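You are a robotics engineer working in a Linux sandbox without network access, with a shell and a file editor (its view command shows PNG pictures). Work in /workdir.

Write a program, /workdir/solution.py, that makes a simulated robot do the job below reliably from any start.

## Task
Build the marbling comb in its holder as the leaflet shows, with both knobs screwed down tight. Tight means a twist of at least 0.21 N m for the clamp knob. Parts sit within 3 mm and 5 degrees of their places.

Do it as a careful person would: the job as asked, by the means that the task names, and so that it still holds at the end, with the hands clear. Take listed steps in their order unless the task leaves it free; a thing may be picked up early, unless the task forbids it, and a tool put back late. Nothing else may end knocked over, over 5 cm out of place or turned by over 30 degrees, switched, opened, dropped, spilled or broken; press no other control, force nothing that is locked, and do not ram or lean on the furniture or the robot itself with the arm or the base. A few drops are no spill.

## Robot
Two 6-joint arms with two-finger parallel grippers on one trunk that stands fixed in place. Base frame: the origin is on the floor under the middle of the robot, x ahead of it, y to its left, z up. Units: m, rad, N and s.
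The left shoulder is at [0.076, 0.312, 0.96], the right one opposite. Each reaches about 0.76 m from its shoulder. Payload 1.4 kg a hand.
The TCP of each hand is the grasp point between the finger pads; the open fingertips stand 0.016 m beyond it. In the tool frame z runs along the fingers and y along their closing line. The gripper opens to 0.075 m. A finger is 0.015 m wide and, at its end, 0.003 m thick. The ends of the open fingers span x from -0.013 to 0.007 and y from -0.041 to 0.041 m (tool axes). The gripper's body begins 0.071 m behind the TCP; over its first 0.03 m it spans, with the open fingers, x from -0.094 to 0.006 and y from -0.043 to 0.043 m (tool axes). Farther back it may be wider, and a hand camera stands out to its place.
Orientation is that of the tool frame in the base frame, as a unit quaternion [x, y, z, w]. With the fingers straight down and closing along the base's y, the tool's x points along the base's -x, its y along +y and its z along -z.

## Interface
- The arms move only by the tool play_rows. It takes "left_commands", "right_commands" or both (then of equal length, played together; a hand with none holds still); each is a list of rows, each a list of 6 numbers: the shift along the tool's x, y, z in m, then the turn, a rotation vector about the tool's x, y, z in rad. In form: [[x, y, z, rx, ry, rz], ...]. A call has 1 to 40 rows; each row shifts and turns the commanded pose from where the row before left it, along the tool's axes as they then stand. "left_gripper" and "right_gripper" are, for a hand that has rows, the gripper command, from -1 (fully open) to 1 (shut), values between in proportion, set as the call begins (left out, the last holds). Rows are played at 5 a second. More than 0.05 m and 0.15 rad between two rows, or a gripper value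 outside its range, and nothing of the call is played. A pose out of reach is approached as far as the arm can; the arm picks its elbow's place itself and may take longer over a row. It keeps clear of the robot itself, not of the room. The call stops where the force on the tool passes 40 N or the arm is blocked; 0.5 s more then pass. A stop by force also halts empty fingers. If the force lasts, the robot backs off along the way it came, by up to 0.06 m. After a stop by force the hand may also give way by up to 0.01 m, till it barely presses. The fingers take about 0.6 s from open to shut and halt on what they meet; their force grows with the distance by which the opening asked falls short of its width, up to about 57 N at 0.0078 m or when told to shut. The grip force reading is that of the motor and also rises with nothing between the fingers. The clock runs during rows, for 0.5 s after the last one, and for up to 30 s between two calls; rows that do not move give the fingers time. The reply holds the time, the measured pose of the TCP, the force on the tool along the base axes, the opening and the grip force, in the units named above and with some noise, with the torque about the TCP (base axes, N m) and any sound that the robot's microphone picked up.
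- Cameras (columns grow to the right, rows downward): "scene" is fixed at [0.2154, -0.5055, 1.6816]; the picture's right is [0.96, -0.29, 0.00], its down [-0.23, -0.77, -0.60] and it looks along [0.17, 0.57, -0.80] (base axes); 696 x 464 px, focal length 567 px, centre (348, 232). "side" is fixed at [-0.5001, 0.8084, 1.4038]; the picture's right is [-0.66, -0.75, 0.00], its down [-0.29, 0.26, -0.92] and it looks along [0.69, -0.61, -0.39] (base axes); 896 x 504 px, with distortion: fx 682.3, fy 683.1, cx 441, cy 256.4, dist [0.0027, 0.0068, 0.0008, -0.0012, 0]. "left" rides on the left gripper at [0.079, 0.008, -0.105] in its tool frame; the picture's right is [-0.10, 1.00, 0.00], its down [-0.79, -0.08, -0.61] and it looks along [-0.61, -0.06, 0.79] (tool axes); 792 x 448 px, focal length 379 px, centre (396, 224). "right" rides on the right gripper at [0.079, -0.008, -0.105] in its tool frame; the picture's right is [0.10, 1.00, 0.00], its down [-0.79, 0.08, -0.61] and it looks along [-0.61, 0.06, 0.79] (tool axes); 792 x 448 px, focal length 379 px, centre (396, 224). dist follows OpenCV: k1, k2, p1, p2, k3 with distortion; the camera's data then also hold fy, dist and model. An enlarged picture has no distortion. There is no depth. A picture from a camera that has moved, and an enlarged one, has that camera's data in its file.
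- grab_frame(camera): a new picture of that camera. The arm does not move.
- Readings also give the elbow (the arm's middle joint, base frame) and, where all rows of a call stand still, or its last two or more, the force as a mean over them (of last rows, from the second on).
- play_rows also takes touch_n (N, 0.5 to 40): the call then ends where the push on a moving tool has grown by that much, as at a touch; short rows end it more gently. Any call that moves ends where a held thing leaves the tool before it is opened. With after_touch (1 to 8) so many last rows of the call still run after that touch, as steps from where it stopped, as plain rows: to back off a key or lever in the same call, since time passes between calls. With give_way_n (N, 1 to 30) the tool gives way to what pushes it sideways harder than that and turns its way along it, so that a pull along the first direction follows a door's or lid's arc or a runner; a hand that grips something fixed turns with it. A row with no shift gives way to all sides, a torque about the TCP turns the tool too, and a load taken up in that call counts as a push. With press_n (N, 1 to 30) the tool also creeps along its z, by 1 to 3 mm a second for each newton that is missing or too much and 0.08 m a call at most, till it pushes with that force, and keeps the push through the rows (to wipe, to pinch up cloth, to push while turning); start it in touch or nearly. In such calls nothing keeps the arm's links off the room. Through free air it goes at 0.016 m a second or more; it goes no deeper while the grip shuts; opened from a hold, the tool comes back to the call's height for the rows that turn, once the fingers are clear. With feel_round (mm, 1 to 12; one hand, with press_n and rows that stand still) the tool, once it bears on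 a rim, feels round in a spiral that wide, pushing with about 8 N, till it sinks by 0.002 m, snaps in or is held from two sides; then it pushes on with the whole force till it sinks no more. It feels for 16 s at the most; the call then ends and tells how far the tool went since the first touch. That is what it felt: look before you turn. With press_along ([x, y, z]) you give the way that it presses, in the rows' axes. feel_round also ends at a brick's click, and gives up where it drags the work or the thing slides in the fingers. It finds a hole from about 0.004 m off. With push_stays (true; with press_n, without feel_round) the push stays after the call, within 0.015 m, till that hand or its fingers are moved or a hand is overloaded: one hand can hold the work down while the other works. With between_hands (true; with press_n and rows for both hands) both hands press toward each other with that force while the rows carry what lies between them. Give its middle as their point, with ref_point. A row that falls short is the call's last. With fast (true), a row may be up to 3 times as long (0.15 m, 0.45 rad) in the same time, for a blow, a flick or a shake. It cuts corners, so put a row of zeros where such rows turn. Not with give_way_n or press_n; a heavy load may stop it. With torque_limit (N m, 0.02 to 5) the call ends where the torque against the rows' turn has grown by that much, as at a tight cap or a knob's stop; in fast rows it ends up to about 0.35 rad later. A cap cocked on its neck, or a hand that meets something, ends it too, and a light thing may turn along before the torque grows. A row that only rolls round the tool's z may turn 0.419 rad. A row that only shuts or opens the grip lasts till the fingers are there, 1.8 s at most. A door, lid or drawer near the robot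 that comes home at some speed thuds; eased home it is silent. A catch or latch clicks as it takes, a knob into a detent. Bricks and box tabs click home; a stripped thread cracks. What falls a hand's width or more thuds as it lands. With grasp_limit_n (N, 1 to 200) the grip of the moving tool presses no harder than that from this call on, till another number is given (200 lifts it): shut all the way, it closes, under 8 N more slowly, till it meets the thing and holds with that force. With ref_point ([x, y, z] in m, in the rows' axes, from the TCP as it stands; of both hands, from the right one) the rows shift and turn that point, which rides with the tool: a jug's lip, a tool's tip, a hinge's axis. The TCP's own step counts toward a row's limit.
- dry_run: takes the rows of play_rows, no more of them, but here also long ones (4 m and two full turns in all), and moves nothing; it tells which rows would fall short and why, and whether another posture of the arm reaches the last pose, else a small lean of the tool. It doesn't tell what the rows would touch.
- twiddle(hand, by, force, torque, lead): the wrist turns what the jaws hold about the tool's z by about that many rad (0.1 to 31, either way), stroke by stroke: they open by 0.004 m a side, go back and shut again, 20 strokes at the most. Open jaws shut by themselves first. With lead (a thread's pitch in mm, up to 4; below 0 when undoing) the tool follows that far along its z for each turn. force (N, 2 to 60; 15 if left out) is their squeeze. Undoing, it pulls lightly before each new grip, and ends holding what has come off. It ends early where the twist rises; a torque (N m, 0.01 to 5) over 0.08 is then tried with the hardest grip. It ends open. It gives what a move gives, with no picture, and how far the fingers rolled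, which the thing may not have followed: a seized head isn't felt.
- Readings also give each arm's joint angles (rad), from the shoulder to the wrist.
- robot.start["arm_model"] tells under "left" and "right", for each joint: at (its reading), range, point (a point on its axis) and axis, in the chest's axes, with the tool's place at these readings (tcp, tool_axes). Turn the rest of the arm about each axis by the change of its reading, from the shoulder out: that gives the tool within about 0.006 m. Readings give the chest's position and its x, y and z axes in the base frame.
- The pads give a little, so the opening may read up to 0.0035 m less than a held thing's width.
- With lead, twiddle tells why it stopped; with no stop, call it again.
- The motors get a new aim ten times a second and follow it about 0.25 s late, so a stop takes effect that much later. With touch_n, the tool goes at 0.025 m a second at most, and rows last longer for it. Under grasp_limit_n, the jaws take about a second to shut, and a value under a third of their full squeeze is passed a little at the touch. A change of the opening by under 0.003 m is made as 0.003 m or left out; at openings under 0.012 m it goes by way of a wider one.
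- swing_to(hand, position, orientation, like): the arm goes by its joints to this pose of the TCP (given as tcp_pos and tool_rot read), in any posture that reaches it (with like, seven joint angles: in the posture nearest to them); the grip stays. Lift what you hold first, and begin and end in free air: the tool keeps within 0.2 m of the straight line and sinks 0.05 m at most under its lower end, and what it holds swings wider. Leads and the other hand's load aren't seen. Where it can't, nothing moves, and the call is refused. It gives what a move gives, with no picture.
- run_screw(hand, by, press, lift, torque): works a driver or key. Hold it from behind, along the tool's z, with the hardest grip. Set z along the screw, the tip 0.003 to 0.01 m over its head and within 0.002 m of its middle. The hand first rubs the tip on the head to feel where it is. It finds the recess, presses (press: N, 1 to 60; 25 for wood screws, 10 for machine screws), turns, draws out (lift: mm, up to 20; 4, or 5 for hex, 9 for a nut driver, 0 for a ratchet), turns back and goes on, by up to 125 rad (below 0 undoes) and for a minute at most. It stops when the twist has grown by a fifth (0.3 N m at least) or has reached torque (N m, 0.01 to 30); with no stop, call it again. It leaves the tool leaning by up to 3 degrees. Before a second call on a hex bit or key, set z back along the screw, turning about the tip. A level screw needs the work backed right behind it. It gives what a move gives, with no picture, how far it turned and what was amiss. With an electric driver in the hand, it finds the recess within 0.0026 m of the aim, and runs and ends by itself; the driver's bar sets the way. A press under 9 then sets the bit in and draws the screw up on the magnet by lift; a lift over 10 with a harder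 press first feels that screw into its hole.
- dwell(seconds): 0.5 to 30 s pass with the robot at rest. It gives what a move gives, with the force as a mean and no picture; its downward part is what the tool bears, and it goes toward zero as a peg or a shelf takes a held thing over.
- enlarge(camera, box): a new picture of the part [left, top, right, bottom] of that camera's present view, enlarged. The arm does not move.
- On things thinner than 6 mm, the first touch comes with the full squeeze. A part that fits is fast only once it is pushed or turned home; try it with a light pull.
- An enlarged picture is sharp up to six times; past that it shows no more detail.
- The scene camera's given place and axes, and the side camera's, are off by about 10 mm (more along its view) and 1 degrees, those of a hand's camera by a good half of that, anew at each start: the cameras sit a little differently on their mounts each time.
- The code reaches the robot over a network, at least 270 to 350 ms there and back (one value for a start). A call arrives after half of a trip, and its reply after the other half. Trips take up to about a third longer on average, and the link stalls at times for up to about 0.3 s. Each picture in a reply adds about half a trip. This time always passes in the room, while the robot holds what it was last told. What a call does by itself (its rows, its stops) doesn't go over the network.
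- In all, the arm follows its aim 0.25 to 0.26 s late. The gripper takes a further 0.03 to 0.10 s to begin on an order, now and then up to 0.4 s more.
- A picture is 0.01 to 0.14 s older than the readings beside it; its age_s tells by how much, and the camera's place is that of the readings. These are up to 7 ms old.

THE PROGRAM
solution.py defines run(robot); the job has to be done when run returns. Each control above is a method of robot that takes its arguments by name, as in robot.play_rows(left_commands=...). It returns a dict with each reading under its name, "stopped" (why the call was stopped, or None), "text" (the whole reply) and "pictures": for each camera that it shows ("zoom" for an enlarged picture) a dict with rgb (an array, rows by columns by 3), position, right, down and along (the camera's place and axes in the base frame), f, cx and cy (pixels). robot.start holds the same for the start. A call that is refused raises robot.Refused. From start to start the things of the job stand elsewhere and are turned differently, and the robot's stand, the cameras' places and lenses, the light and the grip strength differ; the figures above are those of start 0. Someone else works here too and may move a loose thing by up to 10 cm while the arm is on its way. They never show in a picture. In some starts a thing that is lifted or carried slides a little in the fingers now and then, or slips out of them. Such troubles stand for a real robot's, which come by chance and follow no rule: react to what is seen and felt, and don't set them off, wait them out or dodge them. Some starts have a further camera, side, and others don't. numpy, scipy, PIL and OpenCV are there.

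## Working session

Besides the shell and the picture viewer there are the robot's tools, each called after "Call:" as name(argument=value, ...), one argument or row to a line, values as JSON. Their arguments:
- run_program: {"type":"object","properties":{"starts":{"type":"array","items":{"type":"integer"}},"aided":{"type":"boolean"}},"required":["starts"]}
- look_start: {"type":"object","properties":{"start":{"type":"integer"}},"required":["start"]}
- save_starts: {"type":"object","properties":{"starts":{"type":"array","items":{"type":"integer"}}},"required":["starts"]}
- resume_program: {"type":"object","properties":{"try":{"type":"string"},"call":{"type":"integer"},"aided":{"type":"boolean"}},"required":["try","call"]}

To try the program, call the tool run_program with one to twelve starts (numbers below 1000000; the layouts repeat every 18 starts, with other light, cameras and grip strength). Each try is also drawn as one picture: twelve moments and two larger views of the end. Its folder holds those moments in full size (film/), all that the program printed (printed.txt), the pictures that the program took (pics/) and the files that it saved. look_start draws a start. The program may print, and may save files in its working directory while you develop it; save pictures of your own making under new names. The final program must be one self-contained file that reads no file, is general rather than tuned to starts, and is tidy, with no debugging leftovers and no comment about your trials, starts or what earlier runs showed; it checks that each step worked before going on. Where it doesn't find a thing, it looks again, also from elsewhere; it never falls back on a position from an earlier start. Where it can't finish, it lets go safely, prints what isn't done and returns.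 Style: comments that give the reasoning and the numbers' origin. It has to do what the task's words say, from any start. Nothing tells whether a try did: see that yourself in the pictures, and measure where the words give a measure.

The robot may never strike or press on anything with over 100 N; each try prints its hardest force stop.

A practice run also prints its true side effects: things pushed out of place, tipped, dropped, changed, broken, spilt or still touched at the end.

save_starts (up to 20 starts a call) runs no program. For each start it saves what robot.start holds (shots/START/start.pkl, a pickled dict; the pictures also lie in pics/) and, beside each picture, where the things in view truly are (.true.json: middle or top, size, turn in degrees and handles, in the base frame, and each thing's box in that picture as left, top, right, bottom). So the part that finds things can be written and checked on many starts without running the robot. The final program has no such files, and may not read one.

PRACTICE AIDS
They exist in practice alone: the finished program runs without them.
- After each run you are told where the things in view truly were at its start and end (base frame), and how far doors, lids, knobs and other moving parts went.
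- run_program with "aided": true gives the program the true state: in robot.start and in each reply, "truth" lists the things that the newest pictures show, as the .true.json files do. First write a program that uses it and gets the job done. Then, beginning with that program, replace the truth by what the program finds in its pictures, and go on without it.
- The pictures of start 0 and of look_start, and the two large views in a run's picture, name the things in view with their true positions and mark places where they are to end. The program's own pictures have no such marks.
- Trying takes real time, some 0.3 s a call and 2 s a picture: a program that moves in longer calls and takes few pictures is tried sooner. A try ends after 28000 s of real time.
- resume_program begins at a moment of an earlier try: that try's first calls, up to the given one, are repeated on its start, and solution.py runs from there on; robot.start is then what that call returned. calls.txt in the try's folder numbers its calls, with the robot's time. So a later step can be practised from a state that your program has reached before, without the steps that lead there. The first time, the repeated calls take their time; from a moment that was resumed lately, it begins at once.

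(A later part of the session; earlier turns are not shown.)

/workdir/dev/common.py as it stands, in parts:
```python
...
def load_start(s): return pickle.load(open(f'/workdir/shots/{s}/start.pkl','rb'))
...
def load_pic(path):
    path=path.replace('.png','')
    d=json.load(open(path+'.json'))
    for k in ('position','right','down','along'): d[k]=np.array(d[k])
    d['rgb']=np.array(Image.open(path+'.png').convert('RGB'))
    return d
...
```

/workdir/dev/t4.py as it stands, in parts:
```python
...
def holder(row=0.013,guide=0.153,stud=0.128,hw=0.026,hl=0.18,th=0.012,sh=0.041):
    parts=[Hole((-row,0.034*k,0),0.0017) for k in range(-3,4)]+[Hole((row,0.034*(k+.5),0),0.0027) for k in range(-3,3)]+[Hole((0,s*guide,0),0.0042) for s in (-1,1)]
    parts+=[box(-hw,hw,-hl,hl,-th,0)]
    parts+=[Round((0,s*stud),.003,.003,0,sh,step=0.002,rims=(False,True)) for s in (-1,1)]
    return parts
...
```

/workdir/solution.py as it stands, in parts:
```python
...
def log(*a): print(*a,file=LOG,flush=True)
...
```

```bash
mkdir -p /workdir/src && cd /workdir/src && cat > 10_geometry.py <<'EOF'
import cv2
import numpy as np
from scipy.spatial.transform import Rotation

MM = 1e-3
DEG = np.pi / 180
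UP = np.array([0.0, 0.0, 1.0])
SIDE = {"left": 1, "right": -1}


class Trouble(Exception):
    """A step did not work; the caller looks again and tries anew."""


# ---------------------------------------------------------------- geometry

def unit(v):
    v = np.asarray(v, float)
    return v / np.maximum(np.linalg.norm(v, axis=-1, keepdims=True), 1e-12)


def norm(v):
    return np.linalg.norm(v, axis=-1)


def turn(vector):
    """Rotation matrices of rotation vectors."""
    vector = np.asarray(vector, float)
    matrices = Rotation.from_rotvec(vector.reshape(-1, 3)).as_matrix()
    return matrices.reshape(vector.shape + (3,))


def turn_vector(matrix):
    return Rotation.from_matrix(matrix.reshape(-1, 3, 3)).as_rotvec().reshape(matrix.shape[:-1])


def about(axis, angle):
    """Rotation matrices about the x (0), y (1) or z (2) axis."""
    return turn(np.multiply.outer(angle, np.eye(3)[axis]))


def wrap(angle, period=2 * np.pi):
    return (angle + period / 2) % period - period / 2


def bearing(v):
    return np.arctan2(v[..., 1], v[..., 0])


def grid(*axes):
    return np.stack(np.meshgrid(*axes, indexing="ij"), -1).reshape(-1, len(axes))


class Pose:
    """A rigid placement, or a stack of them; `@` applies it to a pose or to points."""

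    def __init__(self, p=(0, 0, 0), R=np.eye(3)):
        p, R = np.asarray(p, float), np.asarray(R, float)
        stack = np.broadcast_shapes(p.shape[:-1], R.shape[:-2])
        self.p, self.R = np.broadcast_to(p, stack + (3,)), np.broadcast_to(R, stack + (3, 3))

    def __matmul__(self, other):
        if isinstance(other, Pose):
            return Pose(self.p + (self.R @ other.p[..., None])[..., 0], self.R @ other.R)
        points = np.asarray(other, float)
        if points.ndim == 1:
            return self.p + self.R @ points
        return points @ np.swapaxes(self.R, -1, -2) + self.p[..., None, :]

    def __add__(self, shift):
        return Pose(self.p + shift, self.R)

    def __getitem__(self, index):
        return Pose(self.p[index], self.R[index])

    @property
    def inv(self):
        back = np.swapaxes(self.R, -1, -2)
        return Pose(-(back @ self.p[..., None])[..., 0], back)

    @property
    def yaw(self):
        return bearing(self.R[..., 0])

    def turned(self, vector, centre):
        """This pose swung by a rotation vector round a fixed point."""
        R = turn(vector)
        return Pose(centre + (R @ (self.p - centre)[..., None])[..., 0], R @ self.R)

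    def minus(self, other):
        """Shift and rotation vector that lead from the other pose to this one."""
        return np.concatenate([self.p - other.p, turn_vector(self.R @ np.swapaxes(other.R, -1, -2))], -1)


def level(p, yaw=0.0):
    return Pose(p, about(2, yaw))


def hand_turn(heading, tilt):
    """Tool axes with a level closing line and the fingers tilted from straight down toward `heading`."""
    return about(2, heading) @ about(1, np.pi - np.asarray(tilt))


def gauss_newton(residuals, x, steps=4):
    """Least squares on residuals given in standard deviations; those beyond 3 count ever less."""
    x = np.array(x, float)
    for _ in range(steps):
        r = residuals(x)
        J = np.column_stack([(residuals(x + 1e-6 * e) - r) / 1e-6 for e in np.eye(len(x))])
        weighted = J.T / np.hypot(1, r / 3)
        x -= np.linalg.solve(weighted @ J, weighted @ r)
    return x


RANDOM = np.random.default_rng(0)


def anneal(score, spread, count=3000, rounds=7):
    """The best-scoring vector within +-spread, by random search in shrinking steps."""
    spread = np.asarray(spread, float)
    x = RANDOM.uniform(-1, 1, (4 * count, len(spread))) * spread
    for k in range(rounds):
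        best = x[np.argsort(-score(x))[:60]]
        x = best[RANDOM.integers(60, size=count)] + RANDOM.normal(size=(count, len(spread))) * spread * 0.2 * 0.6 ** k
        x[:60] = best
    scores = score(x)
    return x[scores.argmax()], scores.max()


# ---------------------------------------------------------------- solids
# A solid gives the edges that a camera at `eye` sees (points and tangents), tells which
# points it hides, and how far points are from it.

def line_points(a, b, step):
    n = max(2, int(round(norm(b - a) / step)))
    return a + (np.arange(n)[:, None] + 0.5) / n * (b - a), np.tile(unit(b - a), (n, 1))


def arc_points(centre, radius, first, last, step):
    n = max(4, int(round((last - first) * radius / step)))
    a = first + (last - first) * (np.arange(n) + 0.5) / n
    return centre + radius * np.c_[np.cos(a), np.sin(a), 0 * a], np.c_[-np.sin(a), np.cos(a), 0 * a]


def polygon(radius, corners, centre=(0, 0)):
    """A regular polygon whose flats are `radius` from its middle, one of them facing +x."""
    a = 2 * np.pi * (np.arange(corners) + 0.5) / corners
    return np.c_[np.cos(a), np.sin(a)] * radius / np.cos(np.pi / corners) + centre


class Prism:
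    """An upright prism on a convex, counter-clockwise polygon."""

    def __init__(self, corners, foot, top, step=6 * MM):
        self.corners, self.foot, self.top, self.step = np.array(corners, float), foot, top, step
        sides = unit(np.roll(self.corners, -1, 0) - self.corners)
        outward = np.c_[sides[:, 1], -sides[:, 0], np.zeros(len(sides))]
        self.normals = np.vstack([outward, UP, -UP])
        self.offsets = np.r_[(outward[:, :2] * self.corners).sum(1), top, -foot]

    def edges(self, eye):
        facing, n, found = self.normals @ eye > self.offsets, len(self.corners), []
        for i in range(n):
            a, b = self.corners[i], self.corners[(i + 1) % n]
            for other, start, end in ((n, np.r_[a, self.top], np.r_[b, self.top]),
                                      (n + 1, np.r_[a, self.foot], np.r_[b, self.foot]),
                                      ((i - 1) % n, np.r_[a, self.foot], np.r_[a, self.top])):
                if facing[i] or facing[other]:
                    found.append(line_points(start, end, self.step))
        return found

    def hides(self, eye, points, margin):
        room, speed = self.offsets + margin - points @ self.normals.T, (eye - points) @ self.normals.T
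        t = room / np.where(np.abs(speed) < 1e-12, 1e-12, speed)
        return np.where(speed < 0, t, 0).max(1).clip(0) < np.where(speed >= 0, t, 1).min(1).clip(None, 1)

    def distance(self, points):
        beyond = points @ self.normals.T - self.offsets
        side, end = beyond[..., :-2].max(-1), beyond[..., -2:].max(-1)
        return np.where((side > 0) & (end > 0), np.hypot(side, end), np.maximum(side, end))


def box(xs, ys, zs, step=6):
    """A box from its extents in mm."""
    (x0, x1), (y0, y1), (z0, z1) = (np.sort(v) * MM for v in (xs, ys, zs))
    return Prism([(x0, y0), (x1, y0), (x1, y1), (x0, y1)], z0, z1, step * MM)


class Rod(Prism):
    """An upright cylinder, or a cone with two radii (foot, top); sizes in mm."""

    def __init__(self, radii, zs, centre=(0, 0), rims=(True, True), step=1.0):
        self.radii, self.rims = np.broadcast_to(radii, 2) * MM, rims
        self.centre = np.r_[centre, 0] * MM
        outline = polygon(0.97 * self.radii.mean(), 12, self.centre[:2])
        super().__init__(outline, zs[0] * MM, zs[1] * MM, step * MM)

    def edges(self, eye):
        v, found = eye - self.centre, []
        slope = (self.radii[1] - self.radii[0]) / (self.top - self.foot)
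        cosine = (self.radii[0] + slope * (v[2] - self.foot)) / np.hypot(v[0], v[1])
        facing, half = bearing(v), np.arccos(np.clip(cosine, -1, 1))
        ends = self.centre + self.foot * UP, self.centre + self.top * UP
        if abs(cosine) < 1:
            for a in (facing - half, facing + half):
                out = np.array([np.cos(a), np.sin(a), 0])
                found.append(line_points(ends[0] + self.radii[0] * out, ends[1] + self.radii[1] * out, self.step))
        for end, radius, whole, drawn in zip(ends, self.radii, (v[2] < self.foot, v[2] > self.top), self.rims):
            seen = np.pi if whole else half
            if drawn and seen > 0:
                found.append(arc_points(end, radius, facing - seen, facing + seen, self.step))
        return found


class Mark:
    """Something that shows edges but has no body."""

    def hides(self, eye, points, margin):
        return np.zeros(len(points), bool)

    def distance(self, points):
        return np.ones(points.shape[:-1])


class Hole(Mark):
    """The rim of a hole in a top face; sizes in mm."""

    def __init__(self, centre, radius):
        self.centre, self.radius = np.array(centre) * MM, radius * MM

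    def edges(self, eye):
        return [arc_points(self.centre, self.radius, 0, 2 * np.pi, 0.8 * MM)] if eye[2] > self.centre[2] else []


class Wire(Mark):
    """A line through given points that shows as an edge from wherever it is looked at."""

    def __init__(self, points, step):
        self.points, self.step = points, step

    def edges(self, eye):
        return [line_points(a, b, self.step) for a, b in zip(self.points, self.points[1:])]


class Thing:
    """Solids at a pose."""

    def __init__(self, kind, solids, pose):
        self.kind, self.solids, self.pose = kind, solids, pose

    def at(self, pose):
        return Thing(self.kind, self.solids, pose)

    def hides(self, eye, points, margin=0.7 * MM):
        back = self.pose.inv
        eye, points = back @ eye, back @ points
        return np.any([solid.hides(eye, points, margin) for solid in self.solids], 0)

    def distance(self, points):
        points = self.pose.inv @ points
        return np.min([solid.distance(points) for solid in self.solids], 0)

EOF
cat > 20_vision.py <<'EOF'

# ---------------------------------------------------------------- pictures

class View:
    """A picture with the pose of its camera (x to the right, y down, z along the view)."""

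    def __init__(self, picture, pose=None, white=None):
        self.rgb, self.f = picture["rgb"], picture["f"]
        self.centre = np.array([picture["cx"], picture["cy"]]) - 0.5
        self.size = np.array(self.rgb.shape[1::-1])
        axes = np.column_stack([picture["right"], picture["down"], picture["along"]])
        self.pose = pose or Pose(picture["position"], turn(turn_vector(axes)))
        self.covered = np.zeros(self.rgb.shape[:2], bool)
        self.white = self.find_white() if white is None else white
        self.layers = {}

    def find_white(self):
        """The colour of the bright, neutral surfaces: it takes out exposure and colour cast."""
        pixels = self.rgb[:self.size[1] * 6 // 10:4, ::4].reshape(-1, 3) + 4.0
        neutral = np.abs(np.diff(np.log(pixels))).max(1) < 0.2
        neutral &= pixels[:, 1] > 0.5 * np.percentile(pixels[:, 1], 80)
        return np.median(pixels[neutral] if neutral.any() else pixels, 0)

    def project(self, points):
        local = self.pose.inv @ points
        return self.centre + self.f * local[..., :2] / np.maximum(local[..., 2:], MM)

    def ray(self, pixels):
        flat = (np.asarray(pixels, float) - self.centre) / self.f
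        return np.concatenate([flat, np.ones_like(flat[..., :1])], -1) @ self.pose.R.T

    def on_level(self, pixels, height):
        ray = self.ray(pixels)
        return self.pose.p + ray * (height - self.pose.p[2]) / np.minimum(ray[..., 2:], -1e-3)

    def shows(self, pixels, margin=2):
        """Whether pixels lie in the picture and are not behind the fingers."""
        inside = np.all((pixels >= margin) & (pixels <= self.size - 1 - margin), -1)
        at = np.where(inside[..., None], pixels + 0.5, 0).astype(int)
        return inside & ~self.covered[at[..., 1], at[..., 0]]

    def layer(self, name):
        """The smoothed picture ("rgb"), its tints ("tint") or how well it matches a named colour."""
        if name not in self.layers:
            if name == "rgb":
                image = cv2.GaussianBlur(self.rgb.astype(np.float32), (0, 0), 0.7)
            elif name == "tint":
                red, green, blue = np.moveaxis(np.log((self.layer("rgb") + 4) / self.white), -1, 0)
                image = np.dstack([red - green, green - blue, green])
            else:
                tint, spread = COLOURS[name]
                image = np.exp(-0.5 * (((self.layer("tint") - tint) / spread) ** 2).sum(-1) ** 2 / 4)
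            self.layers[name] = image.astype(np.float32)
        return self.layers[name]

    def sample(self, name, pixels):
        image, flat = self.layer(name), np.asarray(pixels, np.float32).reshape(-1, 2)
        rows = np.resize(flat, (len(flat) // 1000 + 1, 1000, 2))  # cv2.remap takes no long rows
        values = cv2.remap(image, rows, None, cv2.INTER_LINEAR, borderMode=cv2.BORDER_REPLICATE)
        return values.reshape((-1,) + image.shape[2:])[:len(flat)].reshape(np.shape(pixels)[:-1] + image.shape[2:])


def outline(view, thing, others=()):
    """Points and tangents, in the thing's frame, of those of its edges that the view shows."""
    eye = thing.pose.inv @ view.pose.p
    points, tangents = map(np.concatenate, zip(*[edge for solid in thing.solids for edge in solid.edges(eye)]))
    placed = thing.pose @ points
    seen = view.shows(view.project(placed), 3) & ~thing.hides(view.pose.p, placed, -0.3 * MM)
    for other in others:
        seen[seen] = ~other.hides(view.pose.p, placed[seen])
    return points[seen], tangents[seen]


def find_edges(view, points, tangents, reach):
    """Across each outline point: its normal, and the place and strength of up to three steps in colour."""
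    pixels = view.project(points)
    along = unit(view.project(points + 1e-4 * tangents) - pixels)
    normals = np.c_[-along[:, 1], along[:, 0]]
    steps = np.arange(-reach - 1.5, reach + 1.6, 0.5)
    scan = pixels[:, None] + steps[:, None] * normals[:, None]
    colours = sum(view.sample("rgb", scan + k * along[:, None]) for k in (-1, 0, 1)) / 3
    slope = norm(colours[:, 2:] - colours[:, :-2])
    before, here, after = slope[:, :-2], slope[:, 1:-1], slope[:, 2:]
    peak = (here >= before) & (here > after) & (here > np.maximum(2.5, 0.2 * slope.max(1, keepdims=True)))
    places = steps[2:-2] + 0.25 * (before - after) / np.minimum(before - 2 * here + after, -1e-6)
    best = np.argsort(-(peak * np.sqrt(here) * np.exp(-0.5 * (places / reach) ** 2)), 1)[:, :3]
    places, strengths = (np.take_along_axis(v, best, 1) for v in (places, here * peak))
    return normals, (pixels * normals).sum(1)[:, None] + places, strengths


class Fit:
    """A pose found from edges, the share and number of outline points that lie on one, and its information."""

    def __init__(self, pose, on_edge, information):
        self.pose, self.information, self.count = pose, information, int(on_edge.sum())
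        self.share = self.count / max(len(on_edge), 1)


def track(views, thing, spread, reaches=(6, 4, 2.5), others=(), pivot=None, slack=1.0):
    """Pulls a thing's outline onto the edges in the views.

    `spread` is how far the given pose may be off (shift and turn round `pivot`, base axes), `reaches`
    how many pixels to search in each round, and `slack` how many pixels a good point may stay off.
    """
    pose, stiffness = thing.pose, np.diag(np.asarray(spread, float) ** -2)
    pivot = np.zeros(3) if pivot is None else pose.inv @ pivot
    for reach in reaches:
        scans = []
        for view in views:
            points, tangents = outline(view, thing.at(pose), others)
            if len(points):
                scans.append((view, points) + find_edges(view, pose @ points, tangents @ pose.R.T, reach * slack))
        for step in range(1, 6):
            width, centre = slack * max(0.9, reach * 0.55 ** step), pose @ pivot
            drift = np.r_[centre - thing.pose @ pivot, pose.minus(thing.pose)[3:]]
            information, pull, on_edge = stiffness.copy(), -stiffness @ drift, [np.zeros(0, bool)]
            for view, points, normals, places, strengths in scans:
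                placed = pose @ points
                local = view.pose.inv @ placed
                gaps = places - (view.project(placed) * normals).sum(1)[:, None]
                weights = np.minimum(strengths / 12, 1) / (1 + (gaps / width) ** 2) ** 2
                pick = np.arange(len(gaps)), weights.argmax(1)
                across = np.c_[normals, -(normals * local[:, :2]).sum(1) / local[:, 2]] * view.f / local[:, 2:]
                across = across @ view.pose.R.T
                J = np.c_[across, np.cross(placed - centre, across)]
                weighted = J.T * weights[pick] / width ** 2
                information += weighted @ J
                pull += weighted @ gaps[pick]
                on_edge.append((strengths[pick] > 0) & (np.abs(gaps[pick]) < 1.2 * slack))
            change = np.linalg.solve(information, pull)
            pose = pose.turned(change[3:], centre) + change[:3]
    return Fit(pose, np.concatenate(on_edge), information)


def colour_match(view, poses, patches, unseen=0.3):
    """For a stack of poses of a thing: how well its patches (colour name, points) show their colours."""
    total = 0
    for colour, points in patches:
        pixels = view.project(poses @ points)
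        total = total + np.where(view.shows(pixels), view.sample(colour, pixels), unseen).mean(-1)
    return total / len(patches)

EOF
cat > 25_parts.py <<'EOF'

# ---------------------------------------------------------------- the kit
# Sizes are in mm, from fitting each part's outline to calibrated pictures.

# Tints are log(red/green), log(green/blue) and log(green), each relative to the neutral surfaces;
# the second triple is how far shading and reflections move them.
COLOURS = {
    "pale wood": ((0.18, 0.33, -0.1), (0.05, 0.07, 0.35)),
    "dark wood": ((0.30, 0.22, -0.9), (0.09, 0.09, 0.4)),
    "neutral": ((0.0, 0.0, -0.1), (0.06, 0.07, 0.4)),
}

# The pin bar's frame: origin in the middle of its top, x away from the robot, y along the bar.
BAR_HEIGHT = 71.5 * MM
STUD_Y, STUD_HEIGHT = 128, 38.7
THICK_HOLES = [(12.5, 34 * (k + 0.5), 0) for k in range(-3, 3)]
THIN_HOLES = [(-12.5, 34 * k, 0) for k in range(-3, 4)]
PEG_HOLES = [(0, 153 * s, 0) for s in (-1, 1)]
BAR = ([box((-25.1, 25.1), (-180.1, 180.1), (-12, 0))]
       + [Rod(2.9, (0, STUD_HEIGHT), (0, s * STUD_Y), rims=(False, False), step=2) for s in (-1, 1)]
       + [Hole(c, r) for holes, r in ((THICK_HOLES, 2.56), (THIN_HOLES, 1.64), (PEG_HOLES, 4.08)) for c in holes])
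HOLDER = ([box((-39.5, 39.5), (-199.6, 199.6), (-71, -64.8), 10)]
          + [box((-35.6, 35.6), (s * 166.7, s * 189.7), (-64.8, -2.4)) for s in (-1, 1)])
HOLDER_PATCHES = [
    ("pale wood", grid((-20, 0, 20), np.linspace(-172, 172, 12), [0]) * MM),
    ("dark wood", np.r_[grid([-33], np.linspace(-190, 190, 14), [-65]), grid([-35], (-178, 178), (-50, -30, -10)),
                        grid((-20, 0, 20), (-185, 185), [-2])] * MM),
    ("neutral", np.r_[grid([-50], np.linspace(-190, 190, 12), [-71]), grid((-30, 0, 30), (-210, 210), [-2])] * MM),
]

EOF
cat > 30_arm.py <<'EOF'

# ---------------------------------------------------------------- the arms
# Link sizes and joint ranges are those of robot.start["arm_model"]. The six angles used here are:
# bearing, lean of the upper arm, bend of the elbow, bend of the wrist, side swing and roll.

UPPER_ARM, FOREARM, WRIST_LINK = 0.264, 0.25224, 0.074
WRIST_TO_TCP = np.array([0.044, 0, 0.1663])
JOINT_LOW = np.array([-2.0, -1.5, 0.46, -1.27, -1.48, -2.02])  # the elbow is kept off its stretched, singular end
JOINT_HIGH = np.array([2.0, 2.0, 2.75, 1.74, 1.48, 2.02])


def arm_base(side):
    return np.array([0.06, 0.3 * SIDE[side], 0.96])


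def forward(side, q):
    """The tool's pose at joint angles q."""
    leans = np.cumsum(q[..., 1:4], -1)
    out, up = (trig(leans) @ [UPPER_ARM, FOREARM, WRIST_LINK] for trig in (np.sin, np.cos))
    wrist = arm_base(side) + np.stack([(out + 0.02) * np.cos(q[..., 0]), (out + 0.02) * np.sin(q[..., 0]), up], -1)
    R = about(2, q[..., 0]) @ about(1, leans[..., 2]) @ about(0, -q[..., 4]) @ about(2, q[..., 5])
    return Pose(wrist + R @ WRIST_TO_TCP, R)


def inverse(side, pose):
    """The joint angles for a tool pose; out of reach the elbow's bend comes out negative."""
    wrist = pose.p - pose.R @ WRIST_TO_TCP - arm_base(side)
    R = about(2, -bearing(wrist)) @ pose.R
    last = np.arctan2(R[..., 0, 2], R[..., 2, 2]) % (2 * np.pi)
    out = norm(wrist[..., :2]) - 0.02 - WRIST_LINK * np.sin(last)
    up = wrist[..., 2] - WRIST_LINK * np.cos(last)
    cosine = (out ** 2 + up ** 2 - UPPER_ARM ** 2 - FOREARM ** 2) / (2 * UPPER_ARM * FOREARM)
    bend = np.arccos(np.clip(cosine, -1, 1))
    lean = np.arctan2(out, up) - np.arctan2(FOREARM * np.sin(bend), UPPER_ARM + FOREARM * np.cos(bend))
    return np.stack([bearing(wrist), lean, bend + np.minimum(1 - cosine, 0), last - lean - bend,
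                     np.arcsin(np.clip(R[..., 1, 2], -1, 1)), np.arctan2(R[..., 1, 0], R[..., 1, 1])], -1)


def nominal_mount(side):
    """The hand camera in the tool frame, as the robot gives it."""
    s = SIDE[side]
    axes = np.array([[-0.0975 * s, 0.9952, 0], [-0.7872, -0.0772 * s, -0.6119], [-0.609, -0.0596 * s, 0.791]])
    return Pose([0.0792, 0.0078 * s, -0.1047], turn(turn_vector(axes.T)))


# A finger's outline as its own camera sees it, in mm, with y counted outward from the pad.
FINGER_OUTLINE = np.array([(-41.5, 0.6, -31.4), (-6.2, -0.4, 13.8), (6.2, -0.2, 15.3), (8.0, 1.8, 13.6),
                           (8.3, 6.4, -13.5), (9.1, 21.2, -51.3)])
# Slices through a finger: z, far x, near x and thickness.
FINGER_SLICES = np.array([(15.5, -6, 5, 2), (12, -8, 8, 2.5), (4, -14, 8, 4), (-14, -27, 8.5, 6.5), (-34, -44, 9, 14),
                          (-52, -68, 9, 21.5), (-68, -94, 9, 30)])


def on_finger(points, finger, opening):
    return points * MM * [1, finger, 1] + [0, finger * opening / 2, 0]


def finger_cover(view, mount, opening):
    """The pixels that the hand's own fingers and their rail cover."""
    corners = [[(x, y, z) for x, y in ((far, 0), (near, 0), (near, thick))] for z, far, near, thick in FINGER_SLICES]
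    corners.append([(-94, 0, -90), (9, 0, -90), (9, 30, -90)])
    pieces = [on_finger(np.array(a + b), s, opening) for s in (-1, 1) for a, b in zip(corners, corners[1:])]
    pieces.append(grid([8], (-60, 60), (-57, -90)) * MM)
    cover = np.zeros(view.covered.shape, np.uint8)
    for piece in pieces:
        pixels = view.project(view.pose @ mount.inv @ piece).clip(-9000, 9000)
        cv2.fillConvexPoly(cover, cv2.convexHull(pixels.round().astype(np.int32)), 1)
    return cv2.dilate(cover, np.ones((int(view.f / 75),) * 2, np.uint8)) > 0


class Arm:
    """One arm. Poses are true poses in the base frame: the joints' offsets are put in and taken out here."""

    def __init__(self, robot, side):
        self.robot, self.side, self.base = robot, side, arm_base(side)
        self.offsets, self.mount, self.white = np.zeros(6), nominal_mount(side), None
        self.take(robot.start)
        self.aim = self.read  # the pose last commanded, as the motors would read it

    def take(self, reply):
        self.reply = reply
        self.read = Pose(reply[self.side + "_tcp_pos"], Rotation.from_quat(reply[self.side + "_tool_rot"]).as_matrix())
        self.opening = reply[self.side + "_opening"]
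        self.force = np.array(reply.get(self.side + "_mean force", reply[self.side + "_ft_force"]))

    @property
    def pose(self):
        return forward(self.side, inverse(self.side, self.read) + self.offsets)

    def joints(self, pose):
        return inverse(self.side, pose) - self.offsets

    def leeway(self, pose):
        """How far, in rad, the nearest joint stays from its limit at a pose (negative: out of reach)."""
        q = self.joints(pose)
        return np.minimum(q - JOINT_LOW, JOINT_HIGH - q).min(-1)

    def play(self, aims, opening=None, hold=0, **options):
        """Plays one row for each aim; returns why it stopped early, if it did."""
        aims = list(aims)
        aims += [aims[-1] if aims else self.aim] * hold
        if opening is not None:
            options[self.side + "_gripper"] = float(np.clip(1 - opening / 0.0375, -1, 1))
        for first in range(0, len(aims), 40):
            rows = []
            for aim in aims[first:first + 40]:
                step, self.aim = self.aim.inv @ aim, aim
                rows.append(np.r_[step.p, turn_vector(step.R)].tolist())
            self.take(self.robot.play_rows(**{self.side + "_commands": rows}, **options))
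            lag = self.aim.minus(self.read)
            note("play", self.side, self.reply["clock"], len(rows), self.pose.p, (lag[:3] / MM).round(1), (lag[3:] / DEG).round(1), self.force, self.opening, self.reply["stopped"] or "")  # DEV
            if self.reply["stopped"] or norm(lag[:3]) > 0.02:
                self.aim = self.read  # the robot has dropped its old aim
                return self.reply["stopped"] or "fell short"
        return None

    def swing(self, *poses, pace=1.0, **options):
        """Goes through poses on straight lines in joint space, which stay within the joints' ranges."""
        q, aims = inverse(self.side, self.aim), []
        for pose in poses:
            goal = self.joints(pose)
            fine = forward(self.side, np.linspace(q, goal, 21))
            steps = np.abs(fine[1:].minus(fine[:-1]))
            rows = 20 * max(norm(steps[:, :3]).max() / 0.046, norm(steps[:, 3:]).max() / 0.14) / pace
            aims += list(forward(self.side, np.linspace(q, goal, int(rows) + 2)[1:]))
            q = goal
        return self.play(aims, **options)

    def look(self, at=None, width=None):
        """A picture from the hand's camera; enlarged to `width` metres round the point `at`, if given."""
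        if at is None:
            picture = self.robot.grab_frame(camera=self.side)["pictures"][self.side]
        else:
            whole = View(self.robot.start["pictures"][self.side], self.pose @ self.mount, self.white)
            half = np.array([1, 0.565]) * np.clip(whole.f * width / 2 / norm(at - whole.pose.p), 66, 390)
            middle = np.clip(whole.project(at), half, whole.size - half)
            box_ = np.r_[middle - half, middle + half].tolist()
            picture = self.robot.enlarge(camera=self.side, box=box_)["pictures"]["zoom"]
        view = View(picture, white=None if at is None else self.white)
        read = view.pose @ nominal_mount(self.side).inv
        note("look", self.side, (read.minus(self.read)[:3] / MM).round(2), (read.minus(self.read)[3:] / DEG).round(2))  # DEV
        view.side, view.angles, view.opening = self.side, inverse(self.side, read), self.opening
        self.place(view)
        keep_view(view)  # DEV
        return view

    def place(self, view):
        """Gives a view its camera's pose by the present calibration."""
        view.pose = forward(self.side, view.angles + self.offsets) @ self.mount
        view.covered = finger_cover(view, self.mount, view.opening)

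    def find_mount(self, views):
        """Finds where the camera truly sits from the open fingers' outline, dark against what lies behind."""
        wires = [Wire(on_finger(FINGER_OUTLINE, s, self.opening)[::s], 1.5 * MM) for s in (-1, 1)]
        fingers = Thing("fingers", wires, Pose())
        for view in views:
            view.pose, view.covered = nominal_mount(self.side), np.zeros_like(view.covered)
        points, tangents = (v[::3] for v in outline(views[0], fingers))
        along = unit(views[0].project(points + 1e-4 * tangents) - views[0].project(points))
        outward = 3 * np.c_[along[:, 1], -along[:, 0]]

        def contrast(shifts):
            pixels = views[0].project(points + shifts[:, None])
            steps = [view.sample("tint", pixels + outward) - view.sample("tint", pixels - outward) for view in views]
            return np.clip(np.array(steps)[..., 2], -0.3, 0.3).mean((0, 2))

        shift, _ = anneal(contrast, [15 * MM] * 3, 1000)
        fit = track(views, fingers.at(Pose(shift)), [5 * MM] * 3 + [0.2 * DEG] * 3, (4, 3, 2))
        if fit.share > 0.7:
            self.mount = fit.pose.inv @ nominal_mount(self.side)
        note("mount", self.side, fit.share, (self.mount.minus(nominal_mount(self.side)) / [MM, MM, MM, DEG, DEG, DEG]).round(2))  # DEV
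        return fit.share > 0.7


class Calibration:
    """The holder's pose and both arms' offsets, fitted to all pictures of the holder so far.

    The motors' readings are degrees off, but by offsets that stay put: with them the tool is known to
    under a millimetre. The unknowns are the holder (x, y, z, yaw) and, for each arm, six joint offsets
    and a small shift and turn of the camera beyond what the fingers' outline tells.
    """

    USUAL = np.r_[0.6, 0, 0.811, 0, np.zeros(24)]
    SPREAD = np.r_[0.1, 0.1, 0.004, 0.06, np.tile([0.03, 0.012, 0.012, 0.05, 0.04, 0.04] + [0.0005] * 3 + [0.006] * 3, 2)]
    NOISE = np.diag([0.6 * MM] * 3 + [0.12 * DEG] * 3) ** 2  # what the joints' play leaves unexplained

    def __init__(self, arms):
        self.arms, self.x = arms, self.USUAL.copy()
        self.mounts, self.sightings = {}, {side: [] for side in arms}
        self.holder = level(self.x[:3])

    def unknowns(self, side, x):
        own = x[4:16] if side == "left" else x[16:]
        return own[:6], self.mounts[side] @ Pose(own[6:9], turn(own[9:]))

    def add(self, view, fit):
        """Takes in one sighting of the holder, tracked round the camera's place."""
        self.mounts.setdefault(view.side, self.arms[view.side].mount)
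        whiten = np.linalg.cholesky(np.linalg.inv(4 * np.linalg.inv(fit.information) + self.NOISE)).T
        camera, sightings = fit.pose.inv @ view.pose, self.sightings[view.side]
        sightings.append((view.angles, camera.p, camera.R, whiten))
        del sightings[8:-30]  # the first, widely spread ones and the latest
        stacks = {side: [np.array(v) for v in zip(*seen)] for side, seen in self.sightings.items() if seen}

        def residuals(x):
            parts = [(x - self.USUAL) / self.SPREAD]
            for side, (angles, p, R, whiten) in stacks.items():
                offsets, mount = self.unknowns(side, x)
                error = (level(x[:3], x[3]) @ Pose(p, R)).minus(forward(side, angles + offsets) @ mount)
                parts.append((whiten @ error[..., None]).ravel())
            return np.concatenate(parts)

        self.x = gauss_newton(residuals, self.x, 4 if len(sightings) < 6 else 1)
        self.holder = level(self.x[:3], self.x[3])
        for side in stacks:
            self.arms[side].offsets, self.arms[side].mount = self.unknowns(side, self.x)

    def sight(self, view):
        """Finds the empty holder in a view from an arm that is not yet well known, and learns from it."""
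        known = len(self.sightings[view.side])
        shift = 0.13 if not any(self.sightings.values()) else 0.05 if known == 0 else 0.012
        spread = [shift, shift, 0.012] + [(8 if known == 0 else 3) * DEG] * 3

        def poses(x):
            return (self.holder + x[..., :3]).turned(x[..., 3:], view.pose.p)

        for _ in range(4):
            x, match = anneal(lambda x: colour_match(view, poses(x), HOLDER_PATCHES), spread)
            fit = track([view], Thing("holder", BAR + HOLDER, poses(x)), [0.02] * 3 + [3 * DEG] * 3,
                        (12, 8, 5, 3, 2.5), pivot=view.pose.p)
            note("sight", view.side, round(match, 2), round(fit.share, 2), fit.count)  # DEV
            if fit.share > 0.86 and fit.count > 250:
                self.add(view, fit)
                return True
        return False

EOF
cat > 05_dev.py <<'EOF'
import pickle as _pickle, time as _time, os as _os  # DEV
import numpy as _np  # DEV
_np.set_printoptions(precision=4, suppress=True, linewidth=200)  # DEV
_LOG = None  # DEV
_VIEWS = []  # DEV
_ONLINE = [False]  # DEV
def note(*a):  # DEV
    global _LOG  # DEV
    if not _ONLINE[0]: return print(*a) if _os.environ.get('V') else None  # DEV
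    _LOG = _LOG or open('log.txt', 'w')  # DEV
    print(*a, file=_LOG, flush=True)  # DEV
def keep_view(v):  # DEV
    _VIEWS.append(dict(side=v.side, angles=v.angles, opening=v.opening, p=v.pose.p, R=v.pose.R, white=v.white))  # DEV
    note('view', len(_VIEWS) - 1)  # DEV
    if _ONLINE[0]: _pickle.dump(_VIEWS, open('views.pkl', 'wb'))  # DEV
EOF
cat > ../build.py <<'EOF'
"""build.py [extra.py] -> solution.py and dev/sol.py ; build.py final -> stripped"""
import sys, glob
files=sorted(glob.glob('/workdir/src/[0-9]*.py'))
args=sys.argv[1:]
text=''.join(open(f).read() for f in files)
open('/workdir/dev/sol.py','w').write(text)
if args==['final']:
    text=''.join(l for l in text.splitlines(True) if not l.rstrip().endswith('# DEV'))
elif args==['lib']: sys.exit()
else:
    for a in args: text+='\n'+open(a).read()
open('/workdir/solution.py','w').write(text)
EOF
cd ../dev; python ../build.py lib; cat > t14.py <<'EOF'
from common import *
from sol import *
import time
class Rb: pass
for s in (14,0,9,4):
    rb=Rb(); rb.start=load_start(s); arms={h:Arm(rb,h) for h in SIDE}; cal=Calibration(arms)
    recs=[r for r in pickle.load(open(f'../runs/007_start{s}/recs.pkl','rb')) if 'p' in r]
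    for h in ('right','left'):
        a=arms[h]; vs=[View(r['pic']) for r in recs if r['h']==h]
        for v in vs: v.side=h; v.angles=inverse(h,v.pose@nominal_mount(h).inv); v.opening=.075
        t=time.time(); a.find_mount([View(rb.start['pictures'][h]),vs[0]]); print(time.time()-t)
        for v in vs:
            t=time.time(); a.place(v); ok=cal.sight(v); print(ok,round(time.time()-t,1),cal.x[:4])
    print(s,np.degrees(cal.x[4:10]).round(1),np.degrees(cal.x[16:22]).round(1))
EOF
V=1 python t14.py | awk '/^(True|False)/{printf "%s %s | ",$1,$2;next} /^sight/{printf "%s/%s ",$3,$4;next} {print "\n"$0}'
```

```text
mount right 0.9919354838709677 [ 7.1  -1.24 -0.35  0.74  0.04 -0.09]

0.1120460033416748
0.9/0.97 True 0.3 | 0.91/0.97 True 0.3 | 0.49/0.57 0.5/0.64 0.5/0.64 0.5/0.63 False 1.0 | 0.46/0.7 0.45/0.55 0.45/0.36 0.46/0.61 False 1.0 | 0.64/0.37 0.64/0.37 0.64/0.4 0.63/0.64 False 1.0 | 0.48/0.44 0.48/0.52 0.48/0.5 0.48/0.49 False 1.0 | 0.85/0.71 0.85/0.9 True 0.5 | 0.69/0.46 0.7/0.35 0.68/0.36 0.7/0.39 False 1.0 | 0.7/0.33 0.7/0.39 0.69/0.4 0.69/0.34 False 1.0 | 0.67/0.97 True 0.3 | 0.46/0.25 0.46/0.22 0.46/0.29 0.46/0.29 False 1.0 | 
mount left 0.9731182795698925 [-2.9   1.26  5.92  0.23  0.01  0.08]

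0.07232308387756348
0.56/0.29 0.57/0.29 0.57/0.28 0.57/0.27 False 1.0 | 0.49/0.29 0.49/0.29 0.48/0.29 0.49/0.3 False 1.0 | 0.57/0.35 0.57/0.34 0.57/0.36 0.57/0.44 False 1.0 | 0.53/0.17 0.52/0.19 0.53/0.15 0.52/0.16 False 1.0 | 0.58/0.33 0.58/0.39 0.59/0.39 0.59/0.38 False 1.0 | 0.68/0.64 0.68/0.61 0.68/0.63 0.68/0.61 False 1.0 | 0.67/0.37 0.68/0.34 0.67/0.32 0.68/0.27 False 1.0 | 0.53/0.2 0.52/0.28 0.53/0.28 0.53/0.25 False 1.0 | 
14 [0. 0. 0. 0. 0. 0.] [ 0.5  0.  -0.  -1.  -3.5  1.6]

mount right 0.9865591397849462 [ 7.34 -2.33 -6.59  0.72  0.08 -0.05]

0.07716083526611328
0.84/0.98 True 0.3 | 0.93/0.67 0.93/0.99 True 0.6 | 0.64/0.68 0.63/0.62 0.64/0.59 0.64/0.55 False 1.1 | 0.53/0.4 0.53/0.43 0.53/0.44 0.53/0.42 False 1.0 | 0.73/0.97 True 0.3 | 0.47/0.49 0.46/0.47 0.47/0.38 0.47/0.44 False 1.0 | 0.84/0.95 True 0.3 | 0.68/0.51 0.67/0.52 0.68/0.47 0.68/0.5 False 1.0 | 0.65/0.42 0.65/0.42 0.64/0.42 0.65/0.45 False 1.0 | 0.66/0.62 0.66/0.53 0.66/0.53 0.66/0.62 False 1.0 | 0.6/0.36 0.6/0.35 0.6/0.38 0.6/0.35 False 1.1 | 
mount left 0.9919354838709677 [ 5.1   0.97  9.23  0.31 -0.09 -0.02]

0.08365583419799805
0.85/0.99 True 0.3 | 0.83/0.99 True 0.3 | 0.45/0.49 0.45/0.5 0.45/0.51 0.45/0.48 False 1.1 | 0.41/0.45 0.41/0.93 True 0.6 | 0.48/0.39 0.48/0.38 0.48/0.39 0.48/0.38 False 1.1 | 0.47/0.68 0.47/0.4 0.47/0.45 0.47/0.39 False 1.1 | 0.62/0.97 True 0.4 | 0.66/0.9 True 0.4 | 0.57/0.69 0.57/0.39 0.58/0.69 0.58/1.0 True 1.2 | 0.67/0.96 True 0.3 | 0.43/0.49 0.43/0.51 0.43/0.49 0.43/0.49 False 1.2 | 
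0 [-2.4  0.2 -0.1 -1.4 -0.5  2.1] [-3.6  0.7  0.4  6.1  1.5  0.4]

mount right 0.989247311827957 [ 1.76  1.81 -2.58  0.07  0.1  -0.13]

0.0928037166595459
0.57/0.39 0.57/0.38 0.57/0.36 0.57/0.47 False 1.2 | 0.51/0.32 0.5/0.32 0.5/0.32 0.51/0.48 False 1.2 | 0.61/0.61 0.61/0.59 0.62/0.58 0.61/0.49 False 1.2 | 0.83/0.65 0.81/0.65 0.82/0.65 0.83/0.65 False 1.2 | 0.73/0.54 0.72/0.43 0.72/0.49 0.73/0.51 False 1.1 | 0.73/0.39 0.73/0.49 0.73/0.44 0.73/0.37 False 1.2 | 0.54/0.42 0.53/0.31 0.53/0.41 0.53/0.43 False 1.3 | 
mount left 0.9973118279569892 [-0.73  0.2   4.41 -0.04 -0.16 -0.13]

0.0966792106628418
0.81/0.98 True 0.3 | 0.83/0.99 True 0.3 | 0.46/0.69 0.45/0.65 0.46/0.79 0.46/0.68 False 1.2 | 0.42/0.4 0.42/0.4 0.42/0.38 0.42/0.43 False 1.1 | 0.49/0.62 0.5/0.99 True 0.6 | 0.45/0.46 0.45/0.96 0.45/0.5 0.45/0.47 False 1.1 | 0.49/0.86 True 0.4 | 0.61/0.74 0.61/0.46 0.61/0.98 True 0.9 | 0.59/0.37 0.58/0.35 0.58/0.59 0.58/0.38 False 1.1 | 0.64/0.98 True 0.3 | 0.42/0.23 0.41/0.27 0.41/0.29 0.42/0.26 False 1.2 | 
9 [-0.1  0.3 -0.2 -3.1 -1.6 -0.9] [0. 0. 0. 0. 0. 0.]

mount right 0.967741935483871 [-6.83 -6.79 10.92  0.55  0.29 -0.5 ]

0.09767794609069824
0.86/0.37 0.86/0.37 0.84/0.36 0.86/0.36 False 1.2 | 0.8/0.35 0.8/0.37 0.79/0.38 0.81/0.99 True 1.2 | 0.49/0.4 0.49/0.39 0.49/0.26 0.49/0.39 False 1.2 | 0.44/0.98 True 0.3 | 0.57/0.6 0.58/0.23 0.57/0.59 0.57/0.51 False 1.1 | 0.5/0.4 0.49/0.37 0.5/0.38 0.5/0.39 False 1.0 | 0.84/0.92 True 0.3 | 0.8/0.48 0.8/0.49 0.79/0.49 0.8/0.52 False 1.1 | 0.57/0.96 True 0.3 | 0.69/0.99 True 0.4 | 0.48/0.28 0.48/0.13 0.48/0.21 0.49/0.18 False 1.2 | 
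mount left 0.978494623655914 [-7.25  0.41  8.03 -0.63  0.3   0.05]

0.0917973518371582
0.8/0.98 True 0.3 | 0.85/0.98 True 0.4 | 0.55/0.38 0.55/0.38 0.55/0.37 0.54/0.28 False 1.2 | 0.43/0.21 0.43/0.23 0.43/0.24 0.43/0.27 False 1.1 | 0.57/0.22 0.56/0.24 0.55/0.98 True 0.9 | 0.42/0.22 0.42/0.25 0.42/0.21 0.42/0.22 False 1.1 | 0.58/0.96 True 0.3 | 0.65/0.62 0.65/0.64 0.65/0.64 0.64/0.59 False 1.2 | 0.55/0.38 0.55/0.65 0.55/0.38 0.55/0.38 False 1.2 | 0.54/0.51 0.54/0.5 0.54/0.49 0.54/0.5 False 1.2 | 0.46/0.23 0.47/0.32 0.46/0.25 0.46/0.35 False 1.2 | 
4 [-0.   0.6  0.2  2.9  0.4  0.3] [ 0.4  0.1  0.6  2.1 -0.6 -1.9]
```

```bash
cd /workdir/src && python - <<'EOF'
s=open('20_vision.py').read()
s=s.replace('''        """The smoothed picture ("rgb"), its tints ("tint") or how well it matches a named colour."""''','''        """The smoothed picture ("rgb"), its "tint", the way its "edges" run, or its match with a named colour."""''')
s=s.replace('''            else:
                tint, spread = COLOURS[name]''','''            elif name == "edges":  # doubled angles, so that blurring keeps lines and cancels speckle
                dx, dy = (cv2.Sobel(np.sqrt(self.layer("rgb")), -1, *order) for order in ((1, 0), (0, 1)))
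                strength = (dx * dx + dy * dy).sum(-1, keepdims=True)
                image = np.dstack([(dx * dx - dy * dy).sum(-1), 2 * (dx * dy).sum(-1)]) / (strength + 6)
                image = 2 * cv2.GaussianBlur(image, (0, 0), 2.5)
            else:
                tint, spread = COLOURS[name]''')
s=s.replace('''    `spread` is how far the given pose may be off (shift and turn round `pivot`, base axes), `reaches`
    how many pixels to search in each round, and `slack` how many pixels a good point may stay off.
    """
    pose, stiffness = thing.pose, np.diag(np.asarray(spread, float) ** -2)''','''    `spread` is how far the given pose may be off (shift and turn round `pivot`, base axes; six standard
    deviations or a root of their covariance), `reaches` how many pixels to search in each round, and
    `slack` how many pixels a good point may stay off.
    """
    root = as_root(spread)
    pose, stiffness = thing.pose, np.linalg.inv(root @ root.T)''')
s=s.replace('''def track(''','''def as_root(spread):
    return np.diag(spread) if np.ndim(spread) == 1 else spread


def track(''')
s+='''
def locate(views, thing, spread, patches=(), others=(), pivot=None):
    """Finds a thing that may be too far off for tracking: by its colours, then by the run of its edges."""
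    root, pivot = as_root(spread), thing.pose.p if pivot is None else pivot

    def poses(x):
        change = x @ root.T
        return thing.pose.turned(change[..., 3:], pivot) + change[..., :3]

    def colours(x):
        return np.mean([colour_match(view, poses(x), patches) for view in views], 0) if patches else 0

    start = anneal(colours, [3] * 6, rounds=3)[0] if patches else np.zeros(6)
    probes = []
    for view in views:
        points, tangents = outline(view, thing.at(poses(start)), others)
        if len(points) > 10:
            pixels = view.project(poses(start) @ points)
            along = unit(view.project(poses(start) @ (points + 1e-4 * tangents)) - pixels)
            share = np.minimum(norm(np.diff(pixels, axis=0, append=pixels[-1:])), 6) ** 2
            pick = RANDOM.choice(len(points), 160 // len(views), p=share / share.sum())
            x, y = along[pick].T
            probes.append((view, points[pick], np.c_[y * y - x * x, -2 * x * y]))

    def score(x):
        total = colours(start + x) - 0.003 * ((start + x) ** 2).sum(-1)
        for view, points, ways in probes:
            pixels = view.project(poses(start + x) @ points)
            total += ((view.sample("edges", pixels) * ways).sum(-1).clip(0) * view.shows(pixels)).mean(-1) / len(probes)
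        return total

    change, _ = anneal(score, [1.5 if patches else 3] * 6, 1500, 8)
    return track(views, thing.at(poses(start + change)), 2 * root, (6, 4, 2.5), others, pivot)

'''
open('20_vision.py','w').write(s)
s=open('10_geometry.py').read()
s=s.replace('''    """Least squares on residuals given in standard deviations; those beyond 3 count ever less."""''','''    """Least squares on residuals given in standard deviations (those beyond 3 count ever less).

    Returns the solution and its covariance.
    """''')
s=s.replace('''        J = np.column_stack([(residuals(x + 1e-6 * e) - r) / 1e-6 for e in np.eye(len(x))])
''','''        J = jacobian(residuals, x)
''').replace('''        x -= np.linalg.solve(weighted @ J, weighted @ r)
    return x''','''        x -= np.linalg.solve(weighted @ J, weighted @ r)
    return x, np.linalg.inv(weighted @ J)''').replace('''def gauss_newton(''','''def jacobian(function, x):
    here = function(x)
    return np.column_stack([(function(x + 1e-6 * e) - here) / 1e-6 for e in np.eye(len(x))])


def gauss_newton(''')
open('10_geometry.py','w').write(s)
s=open('30_arm.py').read()
s=s.replace("self.arms, self.x = arms, self.USUAL.copy()","self.arms, self.x, self.covariance = arms, self.USUAL.copy(), np.diag(self.SPREAD ** 2)")
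s=s.replace("self.x = gauss_newton","self.x, self.covariance = gauss_newton").replace("[0.6, 0, 0.811, 0,","[0.6, 0, 0.811, 0,").replace("np.r_[0.1, 0.1, 0.004, 0.06,","np.r_[0.045, 0.045, 0.004, 0.04,")
s=s.replace("        self.mounts.setdefault(view.side, self.arms[view.side].mount)\n","")
s=s[:s.index("    def sight(")]+'''    def doubt(self, view):
        """A root of the covariance with which the holder's pose round this view's camera is foreseen."""
        self.mounts.setdefault(view.side, self.arms[view.side].mount)

        def camera(x):
            offsets, mount = self.unknowns(view.side, x)
            seen = self.holder @ level(x[:3], x[3]).inv @ forward(view.side, view.angles + offsets) @ mount
            return seen.minus(view.pose)

        J = jacobian(camera, self.x)
        return np.linalg.cholesky(J @ self.covariance @ J.T + 4 * self.NOISE)

    def sight(self, view):
        """Finds the empty holder in a view from an arm that is not yet well known, and learns from it."""
        for _ in range(4):
            fit = locate([view], Thing("holder", BAR + HOLDER, self.holder), self.doubt(view), HOLDER_PATCHES,
                         pivot=view.pose.p)
            note("sight", view.side, 0, round(fit.share, 2), fit.count)  # DEV
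            if fit.share > 0.86 and fit.count > 250:
                self.add(view, fit)
                return True
        return False

'''
open('30_arm.py','w').write(s)
EOF
cd ../dev; python ../build.py lib; V=1 python t14.py | awk '/^(True|False)/{printf "%s %s | ",$1,$2;next} /^sight/{printf "%s ",$4;next} /^0\./{next} {print "\n"$0}'
```

```text
mount right 0.9919354838709677 [ 7.1  -1.24 -0.35  0.74  0.04 -0.09]
0.97 True 0.8 | 0.97 True 0.8 | 0.81 0.84 0.83 0.83 False 2.7 | 0.77 0.8 0.78 0.82 False 2.6 | 0.96 True 0.8 | 0.99 0.99 0.99 0.99 False 2.6 | 0.91 True 0.7 | 0.94 True 0.7 | 0.95 True 0.7 | 0.98 True 0.8 | 0.98 True 0.7 | 
mount left 0.9731182795698925 [-2.9   1.26  5.92  0.24  0.01  0.08]
0.39 0.31 0.41 0.37 False 2.7 | 0.38 0.4 0.29 0.37 False 2.7 | 0.7 0.56 0.45 0.55 False 2.7 | 0.3 0.31 0.35 0.37 False 2.6 | 0.98 True 0.7 | 0.97 True 0.7 | 0.98 True 0.8 | 0.54 0.55 0.55 0.57 False 2.7 | 
14 [ 0.9  0.   0.2  2.8  1.7 -3.8] [ 2.4 -0.  -0.1 -0.8 -3.5  1.2]

mount right 0.9865591397849462 [ 7.34 -2.34 -6.59  0.72  0.08 -0.05]
0.98 True 0.7 | 0.99 True 0.7 | 0.98 True 0.7 | 0.99 True 0.8 | 0.96 True 0.7 | 0.98 0.98 0.98 0.98 False 2.7 | 0.94 True 0.8 | 0.96 True 0.8 | 0.69 0.4 0.68 0.63 False 2.7 | 1.0 True 0.8 | 0.84 0.74 0.98 True 2.0 | 
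mount left 0.9919354838709677 [ 5.1   0.97  9.22  0.31 -0.09 -0.01]
0.99 True 0.8 | 0.99 True 0.8 | 0.93 True 0.8 | 0.99 True 0.8 | 0.99 True 0.8 | 0.98 0.98 0.87 0.98 False 2.3 | 0.97 True 0.7 | 0.79 0.98 True 1.3 | 1.0 True 0.7 | 0.98 True 0.7 | 0.99 True 0.7 | 
0 [-2.5  0.1 -0.2 -1.2 -0.5  2. ] [-3.8  0.5  0.5  6.1  1.5  0.5]

mount right 0.989247311827957 [ 1.76  1.81 -2.58  0.07  0.1  -0.13]
0.48 0.51 0.61 0.49 False 2.3 | 0.46 0.46 0.41 0.42 False 2.3 | 0.64 0.74 0.62 0.58 False 2.4 | 0.64 0.96 True 1.2 | 0.97 True 0.6 | 0.99 True 0.6 | 1.0 True 0.6 | 
mount left 0.9973118279569892 [-0.73  0.2   4.42 -0.04 -0.16 -0.13]
0.98 True 0.6 | 0.99 True 0.7 | 0.99 True 0.7 | 0.94 True 0.7 | 0.99 True 0.7 | 0.98 0.98 0.98 0.98 False 2.2 | 0.95 True 0.6 | 0.98 True 0.6 | 0.76 1.0 True 1.1 | 0.99 True 0.6 | 0.99 True 0.6 | 
9 [-0.3  0.3  0.3 -3.5 -1.6 -0.8] [-1.4  0.6  0.3 -1.2  0.7 -2. ]

mount right 0.967741935483871 [-6.84 -6.8  10.91  0.54  0.29 -0.51]
0.43 0.42 0.42 0.41 False 2.2 | 0.99 True 0.6 | 0.96 True 0.6 | 0.99 True 0.6 | 0.95 True 0.6 | 0.97 True 0.6 | 0.92 True 0.6 | 0.96 True 0.6 | 0.96 True 0.6 | 0.99 True 0.7 | 0.98 True 0.7 | 
mount left 0.978494623655914 [-7.25  0.41  8.04 -0.63  0.3   0.05]
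0.98 True 0.7 | 0.98 True 0.7 | 0.99 True 0.7 | 0.6 0.63 0.62 1.0 True 2.3 | 0.98 True 0.7 | 0.99 0.99 0.99 0.99 False 2.2 | 0.96 True 0.6 | 0.98 True 0.6 | 1.0 True 0.6 | 0.59 0.61 0.99 True 1.8 | 0.99 True 0.7 | 
4 [ 0.1  0.8 -0.   3.   0.3  0.5] [ 0.4  0.2  0.6  2.  -0.6 -1.8]
```

```bash
cd /workdir && cat > dev/e5.py <<'EOF'
def run(robot):
    _ONLINE[0]=True
    arms={h:Arm(robot,h) for h in SIDE}; cal=Calibration(arms)
    def spot(side,x,y,z,heading,tilt):
        s=SIDE[side]; return Pose([x,s*y,z],hand_turn(-s*heading*DEG,tilt*DEG))
    for h,a in arms.items(): a.swing(spot(h,0.30,0.40,1.0,10,0))
    views=[]
    for h,a in arms.items():
        v=a.look(); a.white=v.white; a.find_mount([View(robot.start['pictures'][h]),View(dict(rgb=v.rgb,f=v.f,cx=396,cy=224,right=[1,0,0],down=[0,1,0],along=[0,0,1],position=[0,0,0]))]); views.append(v)
        res=[]
        for k,p in enumerate([(0.42,0.08,1.0,10,15),(0.30,0.10,0.98,10,0),(0.42,0.33,0.95,60,20),(0.50,0.24,1.02,55,12),None,(0.36,0.30,0.95,-10,5)]):
            T=spot(h,*p) if p else spot(h,cal.holder.p[0]-0.09,SIDE[h]*cal.holder.p[1]+0.10,0.94,20,32)
            note('leeway',a.leeway(T))
            a.swing(T,opening=0,hold=1); v=a.look(); views.append(v); res.append(int(cal.sight(v)))
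            if k==1:
                for j in range(2): a.play([],hold=1)
        print(h,res)
        a.swing(spot(h,0.25,0.45,1.02,0,0))
    print(cal.x[:4],np.degrees(cal.x[4:10]).round(1),np.degrees(cal.x[16:22]).round(1))
    for v in views: arms[v.side].place(v)
    _pickle.dump(dict(x=cal.x,views=[dict(side=v.side,p=v.pose.p,R=v.pose.R,covered=np.packbits(v.covered),rgb=v.rgb) for v in views]),open('survey.pkl','wb'))
EOF
python build.py dev/e5.py
```

```text
(no output)
```

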